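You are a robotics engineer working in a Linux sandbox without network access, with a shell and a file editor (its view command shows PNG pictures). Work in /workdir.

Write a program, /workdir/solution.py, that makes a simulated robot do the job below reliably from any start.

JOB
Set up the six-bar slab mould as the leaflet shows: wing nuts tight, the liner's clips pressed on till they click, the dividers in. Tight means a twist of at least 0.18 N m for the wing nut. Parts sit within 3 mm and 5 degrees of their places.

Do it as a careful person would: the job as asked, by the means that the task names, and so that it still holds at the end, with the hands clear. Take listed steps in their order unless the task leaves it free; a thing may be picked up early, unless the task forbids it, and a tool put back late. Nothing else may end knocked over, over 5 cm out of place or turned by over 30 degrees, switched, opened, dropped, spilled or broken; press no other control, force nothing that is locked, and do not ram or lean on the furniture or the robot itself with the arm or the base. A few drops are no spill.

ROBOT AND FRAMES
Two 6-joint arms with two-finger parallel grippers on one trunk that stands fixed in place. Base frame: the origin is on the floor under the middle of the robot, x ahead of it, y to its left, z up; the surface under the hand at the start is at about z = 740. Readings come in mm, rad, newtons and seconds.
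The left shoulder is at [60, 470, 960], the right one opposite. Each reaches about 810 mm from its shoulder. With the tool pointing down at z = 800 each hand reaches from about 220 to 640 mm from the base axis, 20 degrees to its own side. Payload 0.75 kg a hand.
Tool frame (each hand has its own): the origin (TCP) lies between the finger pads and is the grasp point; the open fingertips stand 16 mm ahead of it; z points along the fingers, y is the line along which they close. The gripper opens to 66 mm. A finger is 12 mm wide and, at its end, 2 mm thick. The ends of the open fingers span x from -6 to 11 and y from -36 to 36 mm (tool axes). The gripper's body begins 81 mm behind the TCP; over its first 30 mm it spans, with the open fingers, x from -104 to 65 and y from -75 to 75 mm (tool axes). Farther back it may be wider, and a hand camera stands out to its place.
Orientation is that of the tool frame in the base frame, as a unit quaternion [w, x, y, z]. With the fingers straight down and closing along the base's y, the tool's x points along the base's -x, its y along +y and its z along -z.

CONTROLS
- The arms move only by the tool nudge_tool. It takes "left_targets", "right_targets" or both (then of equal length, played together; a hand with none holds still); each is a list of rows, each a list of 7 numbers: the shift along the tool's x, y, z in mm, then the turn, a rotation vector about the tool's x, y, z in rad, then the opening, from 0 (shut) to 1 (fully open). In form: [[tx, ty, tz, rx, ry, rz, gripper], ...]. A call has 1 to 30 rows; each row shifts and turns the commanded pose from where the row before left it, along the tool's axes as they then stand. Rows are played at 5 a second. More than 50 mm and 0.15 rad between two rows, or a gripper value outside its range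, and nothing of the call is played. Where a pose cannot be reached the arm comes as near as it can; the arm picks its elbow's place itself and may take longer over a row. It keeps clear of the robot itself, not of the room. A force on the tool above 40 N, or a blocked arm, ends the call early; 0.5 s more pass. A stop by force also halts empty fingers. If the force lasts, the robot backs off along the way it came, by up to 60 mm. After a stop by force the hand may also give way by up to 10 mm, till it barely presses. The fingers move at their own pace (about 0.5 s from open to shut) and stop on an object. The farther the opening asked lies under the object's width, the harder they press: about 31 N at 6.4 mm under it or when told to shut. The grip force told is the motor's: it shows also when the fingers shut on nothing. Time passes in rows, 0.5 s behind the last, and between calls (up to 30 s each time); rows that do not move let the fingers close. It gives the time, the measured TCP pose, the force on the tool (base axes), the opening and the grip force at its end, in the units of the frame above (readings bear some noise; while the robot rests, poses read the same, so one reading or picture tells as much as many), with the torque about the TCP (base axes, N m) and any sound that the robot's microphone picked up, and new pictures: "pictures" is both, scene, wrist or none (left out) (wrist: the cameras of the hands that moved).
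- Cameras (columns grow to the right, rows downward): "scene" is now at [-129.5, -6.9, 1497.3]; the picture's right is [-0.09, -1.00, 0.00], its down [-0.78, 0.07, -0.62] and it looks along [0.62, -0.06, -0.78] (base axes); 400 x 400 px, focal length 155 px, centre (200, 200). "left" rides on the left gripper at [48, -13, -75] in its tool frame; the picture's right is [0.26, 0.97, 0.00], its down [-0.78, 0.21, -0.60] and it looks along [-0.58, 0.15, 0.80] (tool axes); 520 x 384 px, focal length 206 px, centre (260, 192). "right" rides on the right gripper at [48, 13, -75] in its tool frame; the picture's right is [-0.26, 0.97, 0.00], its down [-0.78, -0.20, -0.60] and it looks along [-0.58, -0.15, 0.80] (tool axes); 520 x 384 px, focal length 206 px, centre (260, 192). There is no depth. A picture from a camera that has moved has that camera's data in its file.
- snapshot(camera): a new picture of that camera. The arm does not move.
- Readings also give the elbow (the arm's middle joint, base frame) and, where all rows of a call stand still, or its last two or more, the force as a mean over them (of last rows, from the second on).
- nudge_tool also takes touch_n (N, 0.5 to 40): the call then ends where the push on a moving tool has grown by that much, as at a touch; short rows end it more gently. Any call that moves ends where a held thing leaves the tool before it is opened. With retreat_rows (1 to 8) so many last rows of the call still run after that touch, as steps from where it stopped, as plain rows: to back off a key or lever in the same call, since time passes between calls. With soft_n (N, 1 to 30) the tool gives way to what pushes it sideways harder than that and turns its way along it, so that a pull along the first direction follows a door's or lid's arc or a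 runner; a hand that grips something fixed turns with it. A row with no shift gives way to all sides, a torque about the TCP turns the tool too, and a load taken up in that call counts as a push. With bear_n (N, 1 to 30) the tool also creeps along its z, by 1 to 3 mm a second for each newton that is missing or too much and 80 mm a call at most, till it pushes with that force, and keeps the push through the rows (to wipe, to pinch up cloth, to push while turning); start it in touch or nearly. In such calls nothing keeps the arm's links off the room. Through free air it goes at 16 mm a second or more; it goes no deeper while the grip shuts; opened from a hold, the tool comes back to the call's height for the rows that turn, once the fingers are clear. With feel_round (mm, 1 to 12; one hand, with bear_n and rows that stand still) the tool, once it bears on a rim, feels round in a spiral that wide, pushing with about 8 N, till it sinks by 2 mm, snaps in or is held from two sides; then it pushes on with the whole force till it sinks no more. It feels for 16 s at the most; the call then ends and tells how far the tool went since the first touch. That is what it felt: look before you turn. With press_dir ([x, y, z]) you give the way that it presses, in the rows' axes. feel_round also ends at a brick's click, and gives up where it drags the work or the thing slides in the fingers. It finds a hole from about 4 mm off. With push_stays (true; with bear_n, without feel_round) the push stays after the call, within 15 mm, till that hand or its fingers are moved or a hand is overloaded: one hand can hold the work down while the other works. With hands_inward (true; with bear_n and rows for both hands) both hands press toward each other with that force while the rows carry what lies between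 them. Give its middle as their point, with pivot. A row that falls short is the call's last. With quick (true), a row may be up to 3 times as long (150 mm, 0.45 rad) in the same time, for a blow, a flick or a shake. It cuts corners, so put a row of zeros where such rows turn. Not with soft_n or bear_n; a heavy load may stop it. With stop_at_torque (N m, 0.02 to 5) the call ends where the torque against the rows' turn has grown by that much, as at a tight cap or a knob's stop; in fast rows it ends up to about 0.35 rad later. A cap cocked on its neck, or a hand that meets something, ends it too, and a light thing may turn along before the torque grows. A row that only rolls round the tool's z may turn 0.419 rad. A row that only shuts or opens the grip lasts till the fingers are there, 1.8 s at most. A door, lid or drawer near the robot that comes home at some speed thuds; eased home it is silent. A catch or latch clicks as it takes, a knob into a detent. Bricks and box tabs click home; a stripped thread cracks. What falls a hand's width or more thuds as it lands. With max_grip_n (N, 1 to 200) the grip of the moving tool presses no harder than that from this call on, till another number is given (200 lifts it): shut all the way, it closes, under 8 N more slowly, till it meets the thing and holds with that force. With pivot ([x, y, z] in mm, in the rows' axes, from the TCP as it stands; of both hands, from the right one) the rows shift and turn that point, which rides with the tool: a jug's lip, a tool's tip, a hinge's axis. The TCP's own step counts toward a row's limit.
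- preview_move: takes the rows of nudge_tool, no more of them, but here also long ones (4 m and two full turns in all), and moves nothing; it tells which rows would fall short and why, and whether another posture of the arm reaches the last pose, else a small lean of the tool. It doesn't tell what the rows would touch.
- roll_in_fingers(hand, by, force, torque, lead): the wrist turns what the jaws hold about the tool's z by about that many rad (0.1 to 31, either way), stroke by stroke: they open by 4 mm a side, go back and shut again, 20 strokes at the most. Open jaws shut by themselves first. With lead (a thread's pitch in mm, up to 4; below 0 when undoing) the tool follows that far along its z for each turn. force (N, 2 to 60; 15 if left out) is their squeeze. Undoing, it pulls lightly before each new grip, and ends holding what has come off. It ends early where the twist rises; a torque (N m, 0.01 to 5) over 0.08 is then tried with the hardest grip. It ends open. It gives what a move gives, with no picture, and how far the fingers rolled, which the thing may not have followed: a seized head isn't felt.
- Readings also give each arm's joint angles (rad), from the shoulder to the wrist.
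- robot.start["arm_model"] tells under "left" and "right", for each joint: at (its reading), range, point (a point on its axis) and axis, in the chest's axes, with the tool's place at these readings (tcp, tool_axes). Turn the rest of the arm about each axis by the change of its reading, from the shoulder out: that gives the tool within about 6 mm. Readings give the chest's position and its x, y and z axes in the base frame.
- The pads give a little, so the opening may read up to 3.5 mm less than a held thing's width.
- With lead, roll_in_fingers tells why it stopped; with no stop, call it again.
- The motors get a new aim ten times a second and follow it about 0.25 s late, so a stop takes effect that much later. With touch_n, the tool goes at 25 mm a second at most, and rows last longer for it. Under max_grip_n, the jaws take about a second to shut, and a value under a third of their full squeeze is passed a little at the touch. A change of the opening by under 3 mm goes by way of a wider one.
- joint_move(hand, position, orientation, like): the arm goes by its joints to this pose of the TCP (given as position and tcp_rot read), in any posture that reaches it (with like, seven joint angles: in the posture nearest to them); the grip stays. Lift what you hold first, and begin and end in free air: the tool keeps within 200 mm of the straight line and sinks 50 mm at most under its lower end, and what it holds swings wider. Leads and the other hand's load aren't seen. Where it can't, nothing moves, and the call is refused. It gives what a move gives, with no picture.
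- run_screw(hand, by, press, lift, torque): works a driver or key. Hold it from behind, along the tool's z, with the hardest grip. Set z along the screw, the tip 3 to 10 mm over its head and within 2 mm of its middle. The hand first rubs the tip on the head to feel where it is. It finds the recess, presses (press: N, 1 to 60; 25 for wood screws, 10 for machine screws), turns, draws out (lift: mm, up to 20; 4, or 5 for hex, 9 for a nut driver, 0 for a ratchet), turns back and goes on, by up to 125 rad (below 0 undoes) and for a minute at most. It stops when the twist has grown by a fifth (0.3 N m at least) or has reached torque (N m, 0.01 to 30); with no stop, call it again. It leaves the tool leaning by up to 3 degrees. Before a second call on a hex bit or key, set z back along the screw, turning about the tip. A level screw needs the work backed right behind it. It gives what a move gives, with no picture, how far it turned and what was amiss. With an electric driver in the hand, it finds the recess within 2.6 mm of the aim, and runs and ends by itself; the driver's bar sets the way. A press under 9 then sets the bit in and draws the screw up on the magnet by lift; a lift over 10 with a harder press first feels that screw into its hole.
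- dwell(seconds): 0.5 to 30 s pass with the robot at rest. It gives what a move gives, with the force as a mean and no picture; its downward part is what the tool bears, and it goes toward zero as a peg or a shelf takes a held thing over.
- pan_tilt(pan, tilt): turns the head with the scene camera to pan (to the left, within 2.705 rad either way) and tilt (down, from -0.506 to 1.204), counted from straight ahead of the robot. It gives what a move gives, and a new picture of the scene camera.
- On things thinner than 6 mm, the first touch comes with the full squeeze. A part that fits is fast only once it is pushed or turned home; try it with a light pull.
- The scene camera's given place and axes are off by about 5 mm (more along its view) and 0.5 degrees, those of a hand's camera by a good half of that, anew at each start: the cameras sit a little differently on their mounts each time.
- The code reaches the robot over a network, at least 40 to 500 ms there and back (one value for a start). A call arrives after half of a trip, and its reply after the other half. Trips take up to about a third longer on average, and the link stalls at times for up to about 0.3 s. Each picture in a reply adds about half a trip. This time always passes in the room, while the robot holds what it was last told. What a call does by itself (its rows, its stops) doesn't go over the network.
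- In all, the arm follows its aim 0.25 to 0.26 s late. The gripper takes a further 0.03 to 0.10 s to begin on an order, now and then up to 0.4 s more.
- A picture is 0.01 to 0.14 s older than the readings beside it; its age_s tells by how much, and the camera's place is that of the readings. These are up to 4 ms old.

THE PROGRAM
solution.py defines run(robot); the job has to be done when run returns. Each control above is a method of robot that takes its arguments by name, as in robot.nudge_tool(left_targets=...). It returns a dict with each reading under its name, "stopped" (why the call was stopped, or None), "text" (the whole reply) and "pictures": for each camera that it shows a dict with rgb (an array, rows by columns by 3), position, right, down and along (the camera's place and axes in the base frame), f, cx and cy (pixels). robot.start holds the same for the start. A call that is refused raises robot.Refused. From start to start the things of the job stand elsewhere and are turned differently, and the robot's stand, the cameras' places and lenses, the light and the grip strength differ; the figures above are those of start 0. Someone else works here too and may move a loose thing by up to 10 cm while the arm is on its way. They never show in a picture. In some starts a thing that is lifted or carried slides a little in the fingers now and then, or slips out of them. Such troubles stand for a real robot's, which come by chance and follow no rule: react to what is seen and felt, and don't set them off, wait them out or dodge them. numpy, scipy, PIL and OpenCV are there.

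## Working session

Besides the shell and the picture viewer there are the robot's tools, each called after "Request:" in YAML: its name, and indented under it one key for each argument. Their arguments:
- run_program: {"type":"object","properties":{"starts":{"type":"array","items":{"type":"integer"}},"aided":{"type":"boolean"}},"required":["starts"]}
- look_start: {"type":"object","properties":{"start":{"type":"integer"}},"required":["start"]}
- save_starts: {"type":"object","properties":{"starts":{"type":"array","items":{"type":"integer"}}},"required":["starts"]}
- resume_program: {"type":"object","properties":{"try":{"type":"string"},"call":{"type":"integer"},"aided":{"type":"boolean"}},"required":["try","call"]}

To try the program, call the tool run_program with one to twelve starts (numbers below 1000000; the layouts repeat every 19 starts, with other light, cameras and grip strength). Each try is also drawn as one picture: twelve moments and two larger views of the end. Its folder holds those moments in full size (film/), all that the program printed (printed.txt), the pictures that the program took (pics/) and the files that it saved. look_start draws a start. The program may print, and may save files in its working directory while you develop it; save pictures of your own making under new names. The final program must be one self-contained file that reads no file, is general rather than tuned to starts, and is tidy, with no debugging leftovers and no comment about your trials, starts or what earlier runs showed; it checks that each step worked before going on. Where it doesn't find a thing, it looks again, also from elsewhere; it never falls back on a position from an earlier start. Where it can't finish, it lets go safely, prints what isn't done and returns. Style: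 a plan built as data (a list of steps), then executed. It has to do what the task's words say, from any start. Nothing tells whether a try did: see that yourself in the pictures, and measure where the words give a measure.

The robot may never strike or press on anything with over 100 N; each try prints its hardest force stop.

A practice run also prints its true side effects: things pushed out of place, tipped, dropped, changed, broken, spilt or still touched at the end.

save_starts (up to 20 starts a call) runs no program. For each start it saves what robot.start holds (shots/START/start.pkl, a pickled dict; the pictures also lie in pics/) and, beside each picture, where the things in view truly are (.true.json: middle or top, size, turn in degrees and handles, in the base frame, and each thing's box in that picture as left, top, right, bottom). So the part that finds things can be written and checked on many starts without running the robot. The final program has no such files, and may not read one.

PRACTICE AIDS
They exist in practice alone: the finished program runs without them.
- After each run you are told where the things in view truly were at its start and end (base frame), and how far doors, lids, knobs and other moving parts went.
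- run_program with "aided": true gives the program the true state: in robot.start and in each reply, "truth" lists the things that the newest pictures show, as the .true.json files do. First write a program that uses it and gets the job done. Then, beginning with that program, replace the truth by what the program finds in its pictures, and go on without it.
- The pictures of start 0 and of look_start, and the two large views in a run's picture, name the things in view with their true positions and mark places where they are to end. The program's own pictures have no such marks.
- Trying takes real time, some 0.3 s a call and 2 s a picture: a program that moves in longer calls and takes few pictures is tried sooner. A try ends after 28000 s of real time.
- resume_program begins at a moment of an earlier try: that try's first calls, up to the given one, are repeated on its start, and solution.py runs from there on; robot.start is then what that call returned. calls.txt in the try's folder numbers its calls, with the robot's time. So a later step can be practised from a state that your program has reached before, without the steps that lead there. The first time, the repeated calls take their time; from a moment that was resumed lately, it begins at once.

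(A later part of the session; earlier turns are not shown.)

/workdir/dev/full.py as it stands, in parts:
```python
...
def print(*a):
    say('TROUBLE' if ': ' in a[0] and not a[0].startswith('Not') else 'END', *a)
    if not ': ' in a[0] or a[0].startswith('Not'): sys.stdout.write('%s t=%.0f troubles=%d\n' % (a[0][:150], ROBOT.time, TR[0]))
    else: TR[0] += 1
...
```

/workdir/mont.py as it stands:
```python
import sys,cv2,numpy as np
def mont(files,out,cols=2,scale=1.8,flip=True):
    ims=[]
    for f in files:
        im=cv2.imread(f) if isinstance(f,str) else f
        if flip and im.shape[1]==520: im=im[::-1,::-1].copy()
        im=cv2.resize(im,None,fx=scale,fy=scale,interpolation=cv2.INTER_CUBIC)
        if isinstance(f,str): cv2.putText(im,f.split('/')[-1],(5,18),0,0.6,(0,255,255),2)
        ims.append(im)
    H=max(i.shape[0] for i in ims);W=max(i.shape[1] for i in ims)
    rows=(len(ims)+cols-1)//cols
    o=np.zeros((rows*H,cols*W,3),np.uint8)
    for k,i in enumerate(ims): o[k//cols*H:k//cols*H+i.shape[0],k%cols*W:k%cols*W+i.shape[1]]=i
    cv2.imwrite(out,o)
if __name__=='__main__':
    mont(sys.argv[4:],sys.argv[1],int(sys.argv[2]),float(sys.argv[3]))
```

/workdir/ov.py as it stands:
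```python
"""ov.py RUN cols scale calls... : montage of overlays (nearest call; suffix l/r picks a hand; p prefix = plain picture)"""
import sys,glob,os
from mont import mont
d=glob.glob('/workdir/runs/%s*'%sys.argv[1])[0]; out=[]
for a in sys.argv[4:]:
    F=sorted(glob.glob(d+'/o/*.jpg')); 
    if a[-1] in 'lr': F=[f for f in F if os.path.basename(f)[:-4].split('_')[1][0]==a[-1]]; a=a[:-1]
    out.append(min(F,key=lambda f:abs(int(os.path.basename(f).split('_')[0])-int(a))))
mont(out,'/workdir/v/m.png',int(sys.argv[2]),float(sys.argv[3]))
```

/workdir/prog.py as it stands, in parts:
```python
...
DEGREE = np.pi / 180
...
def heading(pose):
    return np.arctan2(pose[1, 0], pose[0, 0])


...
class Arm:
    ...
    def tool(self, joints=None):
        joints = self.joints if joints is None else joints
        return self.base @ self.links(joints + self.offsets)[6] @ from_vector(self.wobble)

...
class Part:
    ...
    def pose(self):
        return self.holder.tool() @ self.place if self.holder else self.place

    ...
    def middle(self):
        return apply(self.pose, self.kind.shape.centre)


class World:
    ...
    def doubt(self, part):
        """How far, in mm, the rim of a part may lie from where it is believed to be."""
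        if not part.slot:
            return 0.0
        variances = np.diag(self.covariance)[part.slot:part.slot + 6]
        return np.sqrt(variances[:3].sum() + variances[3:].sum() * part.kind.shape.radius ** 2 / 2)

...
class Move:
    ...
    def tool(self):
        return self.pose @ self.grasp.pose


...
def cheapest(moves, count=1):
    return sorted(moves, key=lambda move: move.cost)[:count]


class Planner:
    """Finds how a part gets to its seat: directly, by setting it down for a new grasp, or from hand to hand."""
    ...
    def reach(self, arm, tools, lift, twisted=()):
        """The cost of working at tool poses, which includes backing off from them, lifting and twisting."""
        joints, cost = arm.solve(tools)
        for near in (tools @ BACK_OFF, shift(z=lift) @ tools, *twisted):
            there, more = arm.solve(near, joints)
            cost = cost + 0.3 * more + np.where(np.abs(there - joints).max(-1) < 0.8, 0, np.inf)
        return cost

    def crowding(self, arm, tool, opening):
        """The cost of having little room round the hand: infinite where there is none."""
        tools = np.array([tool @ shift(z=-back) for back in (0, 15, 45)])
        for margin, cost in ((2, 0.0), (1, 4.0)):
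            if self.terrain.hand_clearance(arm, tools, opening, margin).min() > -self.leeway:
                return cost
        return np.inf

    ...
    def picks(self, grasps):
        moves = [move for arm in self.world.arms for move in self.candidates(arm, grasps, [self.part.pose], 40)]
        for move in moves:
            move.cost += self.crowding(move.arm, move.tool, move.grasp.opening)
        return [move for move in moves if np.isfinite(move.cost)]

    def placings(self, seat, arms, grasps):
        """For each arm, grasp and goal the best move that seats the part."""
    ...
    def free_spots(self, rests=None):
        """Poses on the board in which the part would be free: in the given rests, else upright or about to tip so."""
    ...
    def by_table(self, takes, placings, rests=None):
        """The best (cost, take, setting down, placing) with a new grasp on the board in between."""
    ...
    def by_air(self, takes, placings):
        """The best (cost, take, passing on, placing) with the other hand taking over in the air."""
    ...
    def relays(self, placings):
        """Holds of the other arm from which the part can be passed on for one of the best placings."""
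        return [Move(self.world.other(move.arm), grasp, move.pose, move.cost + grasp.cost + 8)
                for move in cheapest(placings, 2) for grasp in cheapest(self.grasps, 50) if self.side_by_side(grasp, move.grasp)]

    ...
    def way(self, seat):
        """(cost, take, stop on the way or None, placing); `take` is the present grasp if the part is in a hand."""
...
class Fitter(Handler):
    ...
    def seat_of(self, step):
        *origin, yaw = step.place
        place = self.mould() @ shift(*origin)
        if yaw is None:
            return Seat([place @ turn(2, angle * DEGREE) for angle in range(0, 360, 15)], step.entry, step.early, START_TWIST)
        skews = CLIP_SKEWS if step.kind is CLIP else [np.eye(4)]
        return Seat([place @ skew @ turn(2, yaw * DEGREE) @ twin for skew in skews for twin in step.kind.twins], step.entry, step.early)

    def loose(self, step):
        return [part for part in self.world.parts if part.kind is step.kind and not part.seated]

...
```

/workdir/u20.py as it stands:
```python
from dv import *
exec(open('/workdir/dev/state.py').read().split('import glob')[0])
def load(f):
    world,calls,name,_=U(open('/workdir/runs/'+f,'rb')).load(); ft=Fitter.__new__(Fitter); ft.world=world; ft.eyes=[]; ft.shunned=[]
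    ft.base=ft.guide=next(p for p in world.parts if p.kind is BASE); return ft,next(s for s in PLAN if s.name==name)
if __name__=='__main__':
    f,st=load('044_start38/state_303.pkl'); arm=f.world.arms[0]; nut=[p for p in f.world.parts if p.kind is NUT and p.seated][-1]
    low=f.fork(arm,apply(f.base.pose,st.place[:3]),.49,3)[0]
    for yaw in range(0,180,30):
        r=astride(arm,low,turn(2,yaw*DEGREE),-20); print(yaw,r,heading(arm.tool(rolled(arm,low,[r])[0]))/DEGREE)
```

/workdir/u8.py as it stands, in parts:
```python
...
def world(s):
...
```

```bash
cd /workdir && for s in 154 166; do echo "=== $s"; grep -v found runs/055_start$s/log.txt | cut -c1-260 | tail -32; done
```

```text
=== 154
STEP find the parts [0 0s cpu 0 mem 110]
  [5 7s] board [-6. 0.]
STEP put on the far long wall [28 71s cpu 32 mem 416]
  [32 109s] took long wall [ 0. -0.] left w 18 17.6 True lean 45.2 [-0. -1. 0.6]
  [33 111s] approach left early 0.0 lean 45.0 cost 1.1
  [35 122s] jump right long wall 10.4 189 86.9 172 [ 13.84 -2.56 -15.03 -0.01 -0.25 0.01]
  [35 122s] watcher 2
  [37 124s] jump right long wall 11.0 151 78.0 182 [ 9.32 -2.62 -11.28 -0.02 -0.18 0.02]
  [39 128s] jump right long wall 10.1 151 73.1 187 [ 12.38 -1.8 -11.86 -0.02 -0.19 0.02]
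  [41 131s] jump right long wall 9.7 152 73.7 193 [ 8.45 -1.87 -11.15 -0.02 -0.2 0.02]
  [41 131s] align [ 6.8 11.8 -10.5] [11.1 14.9 39. ] 0
  [43 135s] jump left long wall 37.7 113 76.9 111 [ 4.03 0.35 -7.35 0.01 -0.12 0. ]
  [44 135s] depth [[ 9.6 13. 37.1] [ 3.4 9.9 79.2]] 0
      play 45 left 24 e [ 13. -25.  49. -22. -15.  -7.] w 17.7
  [47 143s] depth [[ -0.3 -4. 89.5] [ 1.6 -5.4 117.8]] 0
  [48 145s] jump left long wall 48.0 146 79.1 141 [-3.21 1.07 2.48 0. 0.03 -0.01]
   !! 51 nudge_tool left hand out of reach, approached as far as the arm can: row 2 (row 2: joint 2 at its end (1 is at the shoulder); short by 6.0 mm and 0.017 rad)
TROUBLE put on the far long wall: the left arm cannot reach a pose
STEP put on the far long wall [53 151s cpu 49 mem 416]
  [55 159s] jump left long wall 41.9 118 67.6 108 [0.36 0.04 2.88 0.01 0.04 0.01]
  [59 169s] took long wall [30. -1.] right w 62 61.8 True lean 60.5 [ 1.3 -0.4 -1.3]
  [62 172s] approach right early 55.0 lean 90.5 cost 4.4
TROUBLE put on the far long wall: the left arm finds no way back
STEP put on the far long wall [62 172s cpu 58 mem 416]
  [62 172s] approach right early 55.0 lean 90.5 cost 4.4
TROUBLE put on the far long wall: the left arm finds no way back
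STEP put on the far long wall [62 172s cpu 62 mem 416]
  [62 172s] approach right early 55.0 lean 90.5 cost 4.4
TROUBLE put on the far long wall: the left arm finds no way back
STEP put on the far long wall [62 172s cpu 66 mem 416]
GIVEN UP put on the far long wall
=== 166
  [52 160s] depth [[ 0.8 -1.9 67.1] [ 0.4 -2.5 49.2]] 0
  [56 164s] align [-0.6 -0.2 -2. ] [0.8 0.2 2.1] 0
  [59 166s] depth [[-1.1 0.4 69.5] [-0.3 0.4 69.8]] 0
  [62 173s] depth [[ 2.4 -0.2 69.4] [ 0.7 -0.2 69.6]] 0
  [64 175s] align [-0.1 -1.1 1.1] [0.4 1.1 1.3] 0
  [67 178s] depth [[-0.2 -0.7 62.1] [ 0.5 -0.7 60. ]] 0
  [70 181s] depth [[ 0.6 -2.1 44.3] [ 1. -2.1 43.2]] 0
  [71 184s] down [[ 2.7 -1.6 4.5] [ 2.2 -1.6 5.1]]
  [76 188s] left at [[ 1.7 -0.1 -0.2] [ 1.8 -0.1 -1.1]] 0 (array([115.,   0.,  45.]), 90.0, 0)
STEP put on the near long wall [76 188s cpu 45 mem 408]
  [80 200s] took long wall [ 0. -0.] left w 18 17.6 True lean 30.1 [ 0.3 -0.9 -0.5]
  [81 202s] approach left early 0.0 lean 30.1 cost 0.1
  [83 211s] watcher 2
  [85 212s] align [0.5 0.3 0.1] [0.6 0.3 0.4] 0
  [88 215s] depth [[-0.3 1.1 62.8] [ 0.5 1.1 62. ]] 0
  [91 218s] depth [[-0.9 0.2 47.8] [-1. 0.2 48.2]] 0
  [92 222s] down [[-0.7 0.4 -0.1] [-0. 0.4 -0.3]]
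  [97 226s] left at [[-0.7 0. -1.1] [ 0.2 0. 0.3]] 0 (array([-34.,   0.,  45.]), -90.0, 0)
STEP put in the right end wall [97 226s cpu 53 mem 408]
  [97 226s] shove end wall [ 70. 310.6 30.2] [ -0. -30. 0.]
TROUBLE put in the right end wall: the left arm finds no free way
STEP put in the right end wall [98 235s cpu 61 mem 408]
  [98 235s] shove end wall [ 70. 310.6 30.2] [30. 0. 0.]
TROUBLE put in the right end wall: the left arm finds no free way
STEP put in the right end wall [98 235s cpu 68 mem 408]
  [98 235s] shove end wall [ 70. 310.6 30.2] [ -0. -30. 0.]
TROUBLE put in the right end wall: the left arm finds no free way
STEP put in the right end wall [98 235s cpu 76 mem 408]
  [98 235s] shove end wall [ 70. 310.6 30.2] [30. 0. 0.]
TROUBLE put in the right end wall: the left arm finds no free way
STEP put in the right end wall [98 235s cpu 83 mem 408]
GIVEN UP put in the right end wall
```

```bash
cd /workdir && export OMP_NUM_THREADS=1 && head -32 runs/055_start166/log.txt | cut -c1-200; cat > u33.py <<'E'
from u20 import *
f,st=load('055_start166/state_097.pkl')
for p in f.world.parts: print(p.kind.name,p.middle.round(),round(np.degrees(np.arccos(p.pose[2,2]))),round(heading(p.pose)/DEGREE),p.seated,p.misses, round(f.world.doubt(p),1))
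for p in f.loose(st):
    pl=Planner(f.world,p); print(len(pl.picks(pl.grasps)), len(pl.placings(f.seat_of(st),f.world.arms,pl.grasps)))
for a in f.world.arms: print(a.name,a.joints.round(2),a.tool()[:3,3].round(),a.base[:3,3].round(),(a.offsets/DEGREE).round(1))
E
python3 u33.py; python3 ov.py 055_start166 3 0.7 78l 79l 83r 91l 97l 98l
```

```text
STEP find the parts [0 0s cpu 0 mem 110]
  [5 8s] board [-10. 2.]
  [28 78s] found long wall 91.9 [ -0. 195.3 30.9] 0.1
  [28 78s] found long wall 75.4 [ 0.1 250.2 30.7] 0.2
  [28 78s] found end wall 75.3 [ 69.8 310.2 30.4] 0.2
  [28 78s] found end wall 70.4 [ 69.7 370.6 30.2] 0.5
  [28 78s] found liner 76.7 [ 101. -332.3 30.5] 0.3
  [28 78s] found long divider 81.6 [ -35.1 -300.2 31.5] 0.2
  [28 78s] found short divider 89.8 [ -80.1 -300.3 31.5] 0.1
  [28 78s] found short divider 80.8 [-125.4 -300.2 31.5] 0.1
  [28 78s] found clip 82.2 [-183.2 -121.4 5. ] 1.0
  [28 78s] found clip 74.9 [-116.4 -33.1 14.2] 1.0
  [28 78s] found clip 71.7 [-162.3 96.3 8.5] 18.5
  [28 78s] found clip 70.6 [-119.7 -175.3 13.7] 2.3
  [28 78s] found wing nut 86.6 [-121.3 333.3 8.8] 1.5
  [28 78s] found wing nut 82.0 [-89.3 85.1 8.8] 1.3
  [28 78s] found wing nut 81.9 [ -1.3 420.4 8.9] 1.4
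  [28 78s] found wing nut 80.8 [-186.7 323.2 -0.8] 2.9
STEP put on the far long wall [28 78s cpu 25 mem 408]
  [32 111s] took long wall [0. 0.] left w 18 17.5 True lean 0.1 [-0.1 0.1 0.2]
  [38 128s] took long wall [0. 0.] right w 18 17.5 True lean 45.3 [-1.8 -0.3 -0.1]
  [41 130s] approach right early 0.0 lean 45.1 cost 1.0
  [44 149s] watcher 2
  [46 150s] align [-0.7 -0.7 -2.5] [1.1 0.7 2.8] 0
  [49 153s] depth [[-0. -1.5 66.8] [ 0.9 -1.7 56.5]] 0
  [52 160s] depth [[ 0.8 -1.9 67.1] [ 0.4 -2.5 49.2]] 0
  [56 164s] align [-0.6 -0.2 -2. ] [0.8 0.2 2.1] 0
  [59 166s] depth [[-1.1 0.4 69.5] [-0.3 0.4 69.8]] 0
  [62 173s] depth [[ 2.4 -0.2 69.4] [ 0.7 -0.2 69.6]] 0
  [64 175s] align [-0.1 -1.1 1.1] [0.4 1.1 1.3] 0
  [67 178s] depth [[-0.2 -0.7 62.1] [ 0.5 -0.7 60. ]] 0
  [70 181s] depth [[ 0.6 -2.1 44.3] [ 1. -2.1 43.2]] 0
base [40. -1. 43.] 0 0 True 0 0.7
long wall [-34.  -1.  45.] 0 -90 True 0 1.6
long wall [115.  -0.  45.] 0 90 True 0 0.8
end wall [ 70. 311.  30.] 1 180 False 0 0.4
end wall [ 70. 371.  30.] 2 -1 False 0 0.5
liner [ 102. -335.   28.] 0 146 False 0 0.4
long divider [ -35. -300.   30.] 0 -90 False 0 0.5
short divider [ -80. -300.   31.] 0 -90 False 3 3.0
short divider [-126. -300.   32.] 0 -90 False 2 2.6
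clip [-184. -121.    4.] 1 -155 False 0 0.5
clip [-116.  -33.   14.] 2 30 False 0 0.3
clip [-162.   96.    9.] 18 104 False 0 0.5
clip [-120. -175.   13.] 2 94 False 0 1.4
wing nut [-121.  334.    8.] 1 169 False 0 0.7
wing nut [-89.  85.   9.] 2 16 False 0 0.5
wing nut [ -1. 421.   8.] 2 17 False 0 0.8
wing nut [-187.  323.    0.] 2 42 False 4 1.0
71 124
71 124
left [ 0.79  0.76  1.16  0.42  0.84 -1.06] [-36.  28. 111.] [-420.  503.  211.] [-1.1  0.2 -0.8  2.9  2.   1.1]
right [0.18 0.72 1.39 1.28 1.41 2.51] [  28. -161.  173.] [-426. -438.  211.] [ 0.6 -0.3 -0.  -1.4 -0.7 -0.2]
```

View /workdir/v/m.png

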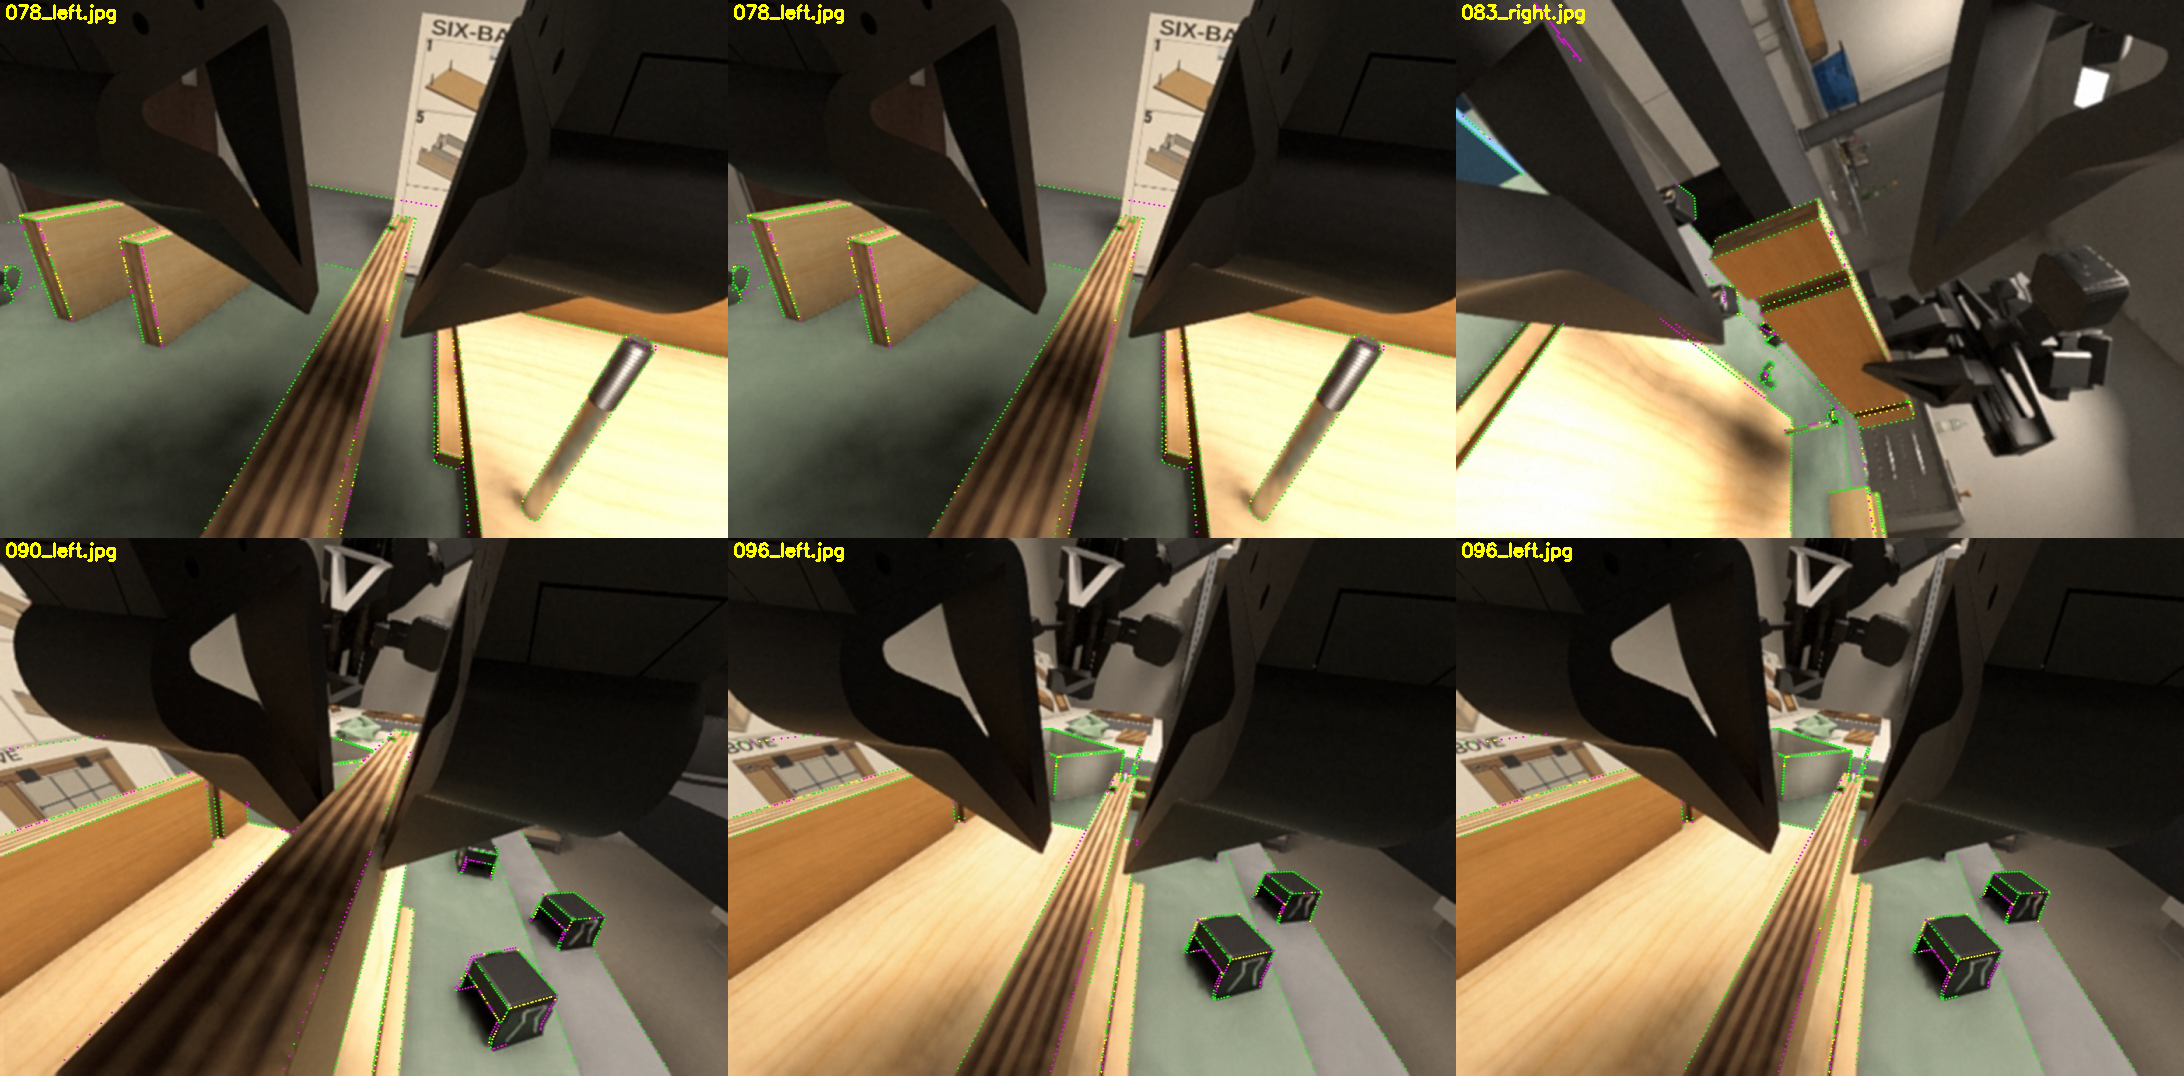

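```bash
cd /workdir && export OMP_NUM_THREADS=1 && cat > u33.py <<'E'
from u20 import *
f,st=load('055_start166/state_097.pkl')
p=f.loose(st)[0]; pl=Planner(f.world,p); seat=f.seat_of(st)
takes,placings=pl.picks(pl.grasps),pl.placings(seat,f.world.arms,pl.grasps)
print(Counter(m.arm.name for m in takes),Counter(m.arm.name for m in placings), cheapest(takes)[0].cost, cheapest(placings)[0].cost)
takes, placings = cheapest(takes, 80), cheapest(placings, 40)
print(Counter(m.arm.name for m in placings), len(pl.free_spots()))
for n,g in (('table',lambda:pl.by_table(takes,placings)),('air',lambda:pl.by_air(takes,placings)),('relay',lambda:pl.by_air(takes,pl.relays(placings))),('way',lambda:pl.way(seat))):
    t=time.time(); w=g(); print(n,w and w[0],round(time.time()-t,1))
E
python3 u33.py; grep -v "found wing\|found clip" runs/055_start162/log.txt | head -40 | cut -c1-200
```

```text
Counter({'left': 71}) Counter({'right': 124}) 0.017743016441056067 0.164320565708145
Counter({'right': 40}) 88
table None 0.2
air None 1.4
relay None 0.0
way None 2.0
STEP find the parts [0 0s cpu 1 mem 109]
  [5 7s] board [-4. -0.]
  [28 72s] found long wall 88.4 [ -0.3 195.6 31. ] 0.1
  [28 72s] found long wall 76.0 [ -0.1 250.7 30.7] 0.1
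  [28 72s] found end wall 77.3 [ 70. 370.7 30.4] 0.1
  [28 72s] found end wall 77.0 [ 69.8 310.7 30.5] 0.3
  [28 72s] found liner 81.7 [ 64.9 -335.3 30.4] 0.2
  [28 72s] found long divider 89.5 [ -35.2 -300.2 30.5] 0.1
  [28 72s] found short divider 88.7 [ -80.3 -300.1 30.8] 0.1
  [28 72s] found short divider 77.5 [-125.4 -300.1 31. ] 0.2
STEP put on the far long wall [28 72s cpu 43 mem 411]
  [32 110s] took long wall [ 0. -0.] left w 18 17.6 True lean 14.8 [-1.8 0.2 -0.3]
TROUBLE put on the far long wall: no long wall can be brought to its place
STEP put on the far long wall [33 111s cpu 47 mem 411]
TROUBLE put on the far long wall: no long wall can be brought to its place
  [42 134s] found long wall 94.6 [-101.3 72.7 30.8] 0.1
STEP put on the far long wall [42 134s cpu 50 mem 411]
  [47 145s] took long wall [0. 0.] right w 18 17.6 True lean 30.0 [ 0.5 -0.4 -1. ]
  [53 158s] took long wall [30. 0.] left w 62 61.4 True lean 61.5 [-1.4 -1.1 0.4]
  [56 160s] approach left early 55.0 lean 89.9 cost 4.6
  [59 176s] watcher 2
  [63 179s] align [-0.2 -0.4 -1.8] [0.4 0.4 2. ] 0
  [66 181s] depth [[-0.6 -0.2 63.1] [ 0.7 -0.2 64.1]] 0
  [69 183s] depth [[-0.5 0.4 57.5] [-0.3 0.4 57.3]] 0
  [70 185s] down [[-0.7 0.4 56.1] [-0.1 0.4 56.5]]
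  [75 189s] left at [[ 0.5 0.1 -0. ] [-0.6 0.1 0.1]] 0 (array([113.,   1.,  45.]), -90.0, 180)
STEP put on the near long wall [75 189s cpu 59 mem 411]
  [79 199s] took long wall [0. 0.] left w 18 17.6 True lean 30.1 [ 0.3 -1.8 -0.1]
TROUBLE put on the near long wall: the long wall slipped out of the fingers
  [83 210s] found long wall 89.0 [ -3.4 253.3 30.9] 0.2
STEP put on the near long wall [83 210s cpu 65 mem 411]
  [87 223s] took long wall [ 0. -0.] left w 18 17.6 True lean 29.8 [-0.1 -1.9 -0.6]
  [88 224s] approach left early 5.0 lean 30.2 cost 0.3
  [91 238s] watcher 2
  [97 243s] align [1. 0.6 0.1] [1.1 0.6 0.3] 0
  [100 245s] depth [[-0.5 0.4 62.1] [-0.5 0.4 61.2]] 0
  [103 248s] depth [[ 0.8 0.2 48.6] [ 0.3 0.2 48.3]] 0
  [104 250s] down [[-0.5 1.1 4.3] [-0.6 1.1 3.6]]
  [109 254s] left at [[-0. 0.7 -0.1] [-0. 0.7 -0.1]] 0 (array([-35.,   1.,  45.]), -90.0, 0)
STEP put in the right end wall [109 254s cpu 73 mem 411]
```

```bash
cd /workdir && export OMP_NUM_THREADS=1 && cat > u34.py <<'E'
from u20 import *
f,st=load('055_start166/state_097.pkl')
p=f.loose(st)[0]; pl=Planner(f.world,p); seat=f.seat_of(st); self=pl
takes,placings=pl.picks(pl.grasps),pl.placings(seat,f.world.arms,pl.grasps)
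print('distinct placing grasps',len({m.grasp for m in placings}), len({m.grasp for m in cheapest(placings,40)}))
for nt,npl in ((80,40),(999,999)):
    T, Pl = cheapest(takes, nt), cheapest(placings, npl)
    spots=pl.free_spots()
    C=[np.array([self.reach(end.arm, spots @ end.grasp.pose, 40) + end.cost for end in ends]) for ends in (T,Pl)]
    tot=C[0].min(0)+C[1].min(0)
    print(nt,np.isfinite(tot).sum())
    for i in np.argsort(tot)[:14]:
        print(spots[i][:2,3].round(),round(heading(spots[i])/DEGREE),[round(c[:,i].min(),1) for c in C],[int(np.isfinite(c[:,i]).sum()) for c in C],[sum(self.crowding(e[k].arm,spots[i]@e[k].grasp.pose,e[k].grasp.opening)<9 for k in np.flatnonzero(np.isfinite(c[:,i]))) for c,e in zip(C,(T,Pl))])
print(sorted({tuple(s[:2,3].round()) for s in spots}))
E
python3 u34.py; grep -h -A3 "STEP put in the right end wall" runs/0[345]*_start{14,16,33,35,52,54,71,73}/log.txt 2>/dev/null | cut -c1-160 | head -20; ls -d runs/0[345]* | sed 's/.*start//' | awk '{print $1%19}' | sort -n | uniq -c | tr '\n' ' '
```

```text
distinct placing grasps 114 38
80 0
[-128.  210.] 90 [np.float64(0.0), np.float64(inf)] [71, 0] [69, 0]
[-128.  210.] -90 [np.float64(0.0), np.float64(inf)] [62, 0] [62, 0]
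[-100.  210.] 60 [np.float64(0.0), np.float64(inf)] [71, 0] [64, 0]
[-100.  210.] 90 [np.float64(0.0), np.float64(inf)] [71, 0] [69, 0]
[-100.  210.] -120 [np.float64(0.0), np.float64(inf)] [71, 0] [69, 0]
[-100.  210.] -90 [np.float64(0.0), np.float64(inf)] [60, 0] [60, 0]
[-100.  245.] 60 [np.float64(0.0), np.float64(inf)] [71, 0] [66, 0]
[-100.  245.] 120 [np.float64(0.0), np.float64(inf)] [71, 0] [70, 0]
[-100.  245.] -120 [np.float64(0.0), np.float64(inf)] [71, 0] [69, 0]
[-100.  245.] -90 [np.float64(0.0), np.float64(inf)] [62, 0] [62, 0]
[-100.  245.] -60 [np.float64(0.2), np.float64(inf)] [56, 0] [49, 0]
[-100.  280.] 60 [np.float64(0.0), np.float64(inf)] [71, 0] [69, 0]
[-100.  280.] -120 [np.float64(0.0), np.float64(inf)] [71, 0] [70, 0]
[-100.  385.] 120 [np.float64(0.0), np.float64(inf)] [71, 0] [71, 0]
999 15
[-128.  210.] 90 [np.float64(0.0), np.float64(2.3)] [71, 24] [69, 21]
[-128.  210.] -90 [np.float64(0.0), np.float64(2.3)] [62, 24] [62, 21]
[-100.  210.] -120 [np.float64(0.0), np.float64(2.3)] [71, 16] [69, 14]
[-100.  210.] 60 [np.float64(0.0), np.float64(2.3)] [71, 16] [64, 14]
[-100.  210.] 90 [np.float64(0.0), np.float64(3.0)] [71, 20] [69, 10]
[-100.  210.] -90 [np.float64(0.0), np.float64(3.0)] [60, 20] [60, 10]
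[-100.  245.] -120 [np.float64(0.0), np.float64(3.8)] [71, 11] [69, 9]
[-100.  245.] 60 [np.float64(0.0), np.float64(3.8)] [71, 11] [66, 9]
[-100.  245.] -90 [np.float64(0.0), np.float64(4.8)] [62, 8] [62, 2]
[-100.  280.] -120 [np.float64(0.0), np.float64(5.4)] [71, 4] [70, 3]
[-100.  280.] 60 [np.float64(0.0), np.float64(5.4)] [71, 4] [69, 3]
[-20. 245.] -120 [np.float64(0.0), np.float64(6.0)] [71, 1] [56, 0]
[-20. 245.] 60 [np.float64(0.0), np.float64(6.0)] [71, 1] [58, 0]
[-20. 210.] -150 [np.float64(0.0), np.float64(6.4)] [71, 5] [69, 4]
[(np.float64(-128.0), np.float64(210.0)), (np.float64(-100.0), np.float64(210.0)), (np.float64(-100.0), np.float64(245.0)), (np.float64(-100.0), np.float64(280.0)), (np.float64(-100.0), np.float64(385.0)), (np.float64(-20.0), np.float64(175.0)), (np.float64(-20.0), np.float64(210.0)), (np.float64(-20.0), np.float64(245.0)), (np.float64(-20.0), np.float64(280.0)), (np.float64(-20.0), np.float64(315.0)), (np.float64(-20.0), np.float64(350.0)), (np.float64(60.0), np.float64(-210.0)), (np.float64(60.0), np.float64(-175.0)), (np.float64(60.0), np.float64(175.0)), (np.float64(60.0), np.float64(210.0)), (np.float64(60.0), np.float64(245.0)), (np.float64(60.0), np.float64(280.0)), (np.float64(60.0), np.float64(315.0))]
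     10 0       5 1       7 2       3 3       4 4       4 5       1 6       7 7       1 8       4 9       5 10       2 11       2 14      10 15       1 17       3 18 
```

```bash
cd /workdir && ls runs/055_start154/o | tr '\n' ' ' | cut -c300-; python3 ov.py 055_start154 3 0.7 33l 34l 35r 37r 39r 41r 43l 44r 47r
```

```text
_left.jpg 034_left.jpg 035_right.jpg 036_left.jpg 037_right.jpg 038_left.jpg 039_right.jpg 040_left.jpg 041_right.jpg 043_left.jpg 044_right.jpg 046_left.jpg 047_right.jpg 048_left.jpg 049_right.jpg 055_left.jpg 056_right.jpg 057_right.jpg 062_right.jpg 
```

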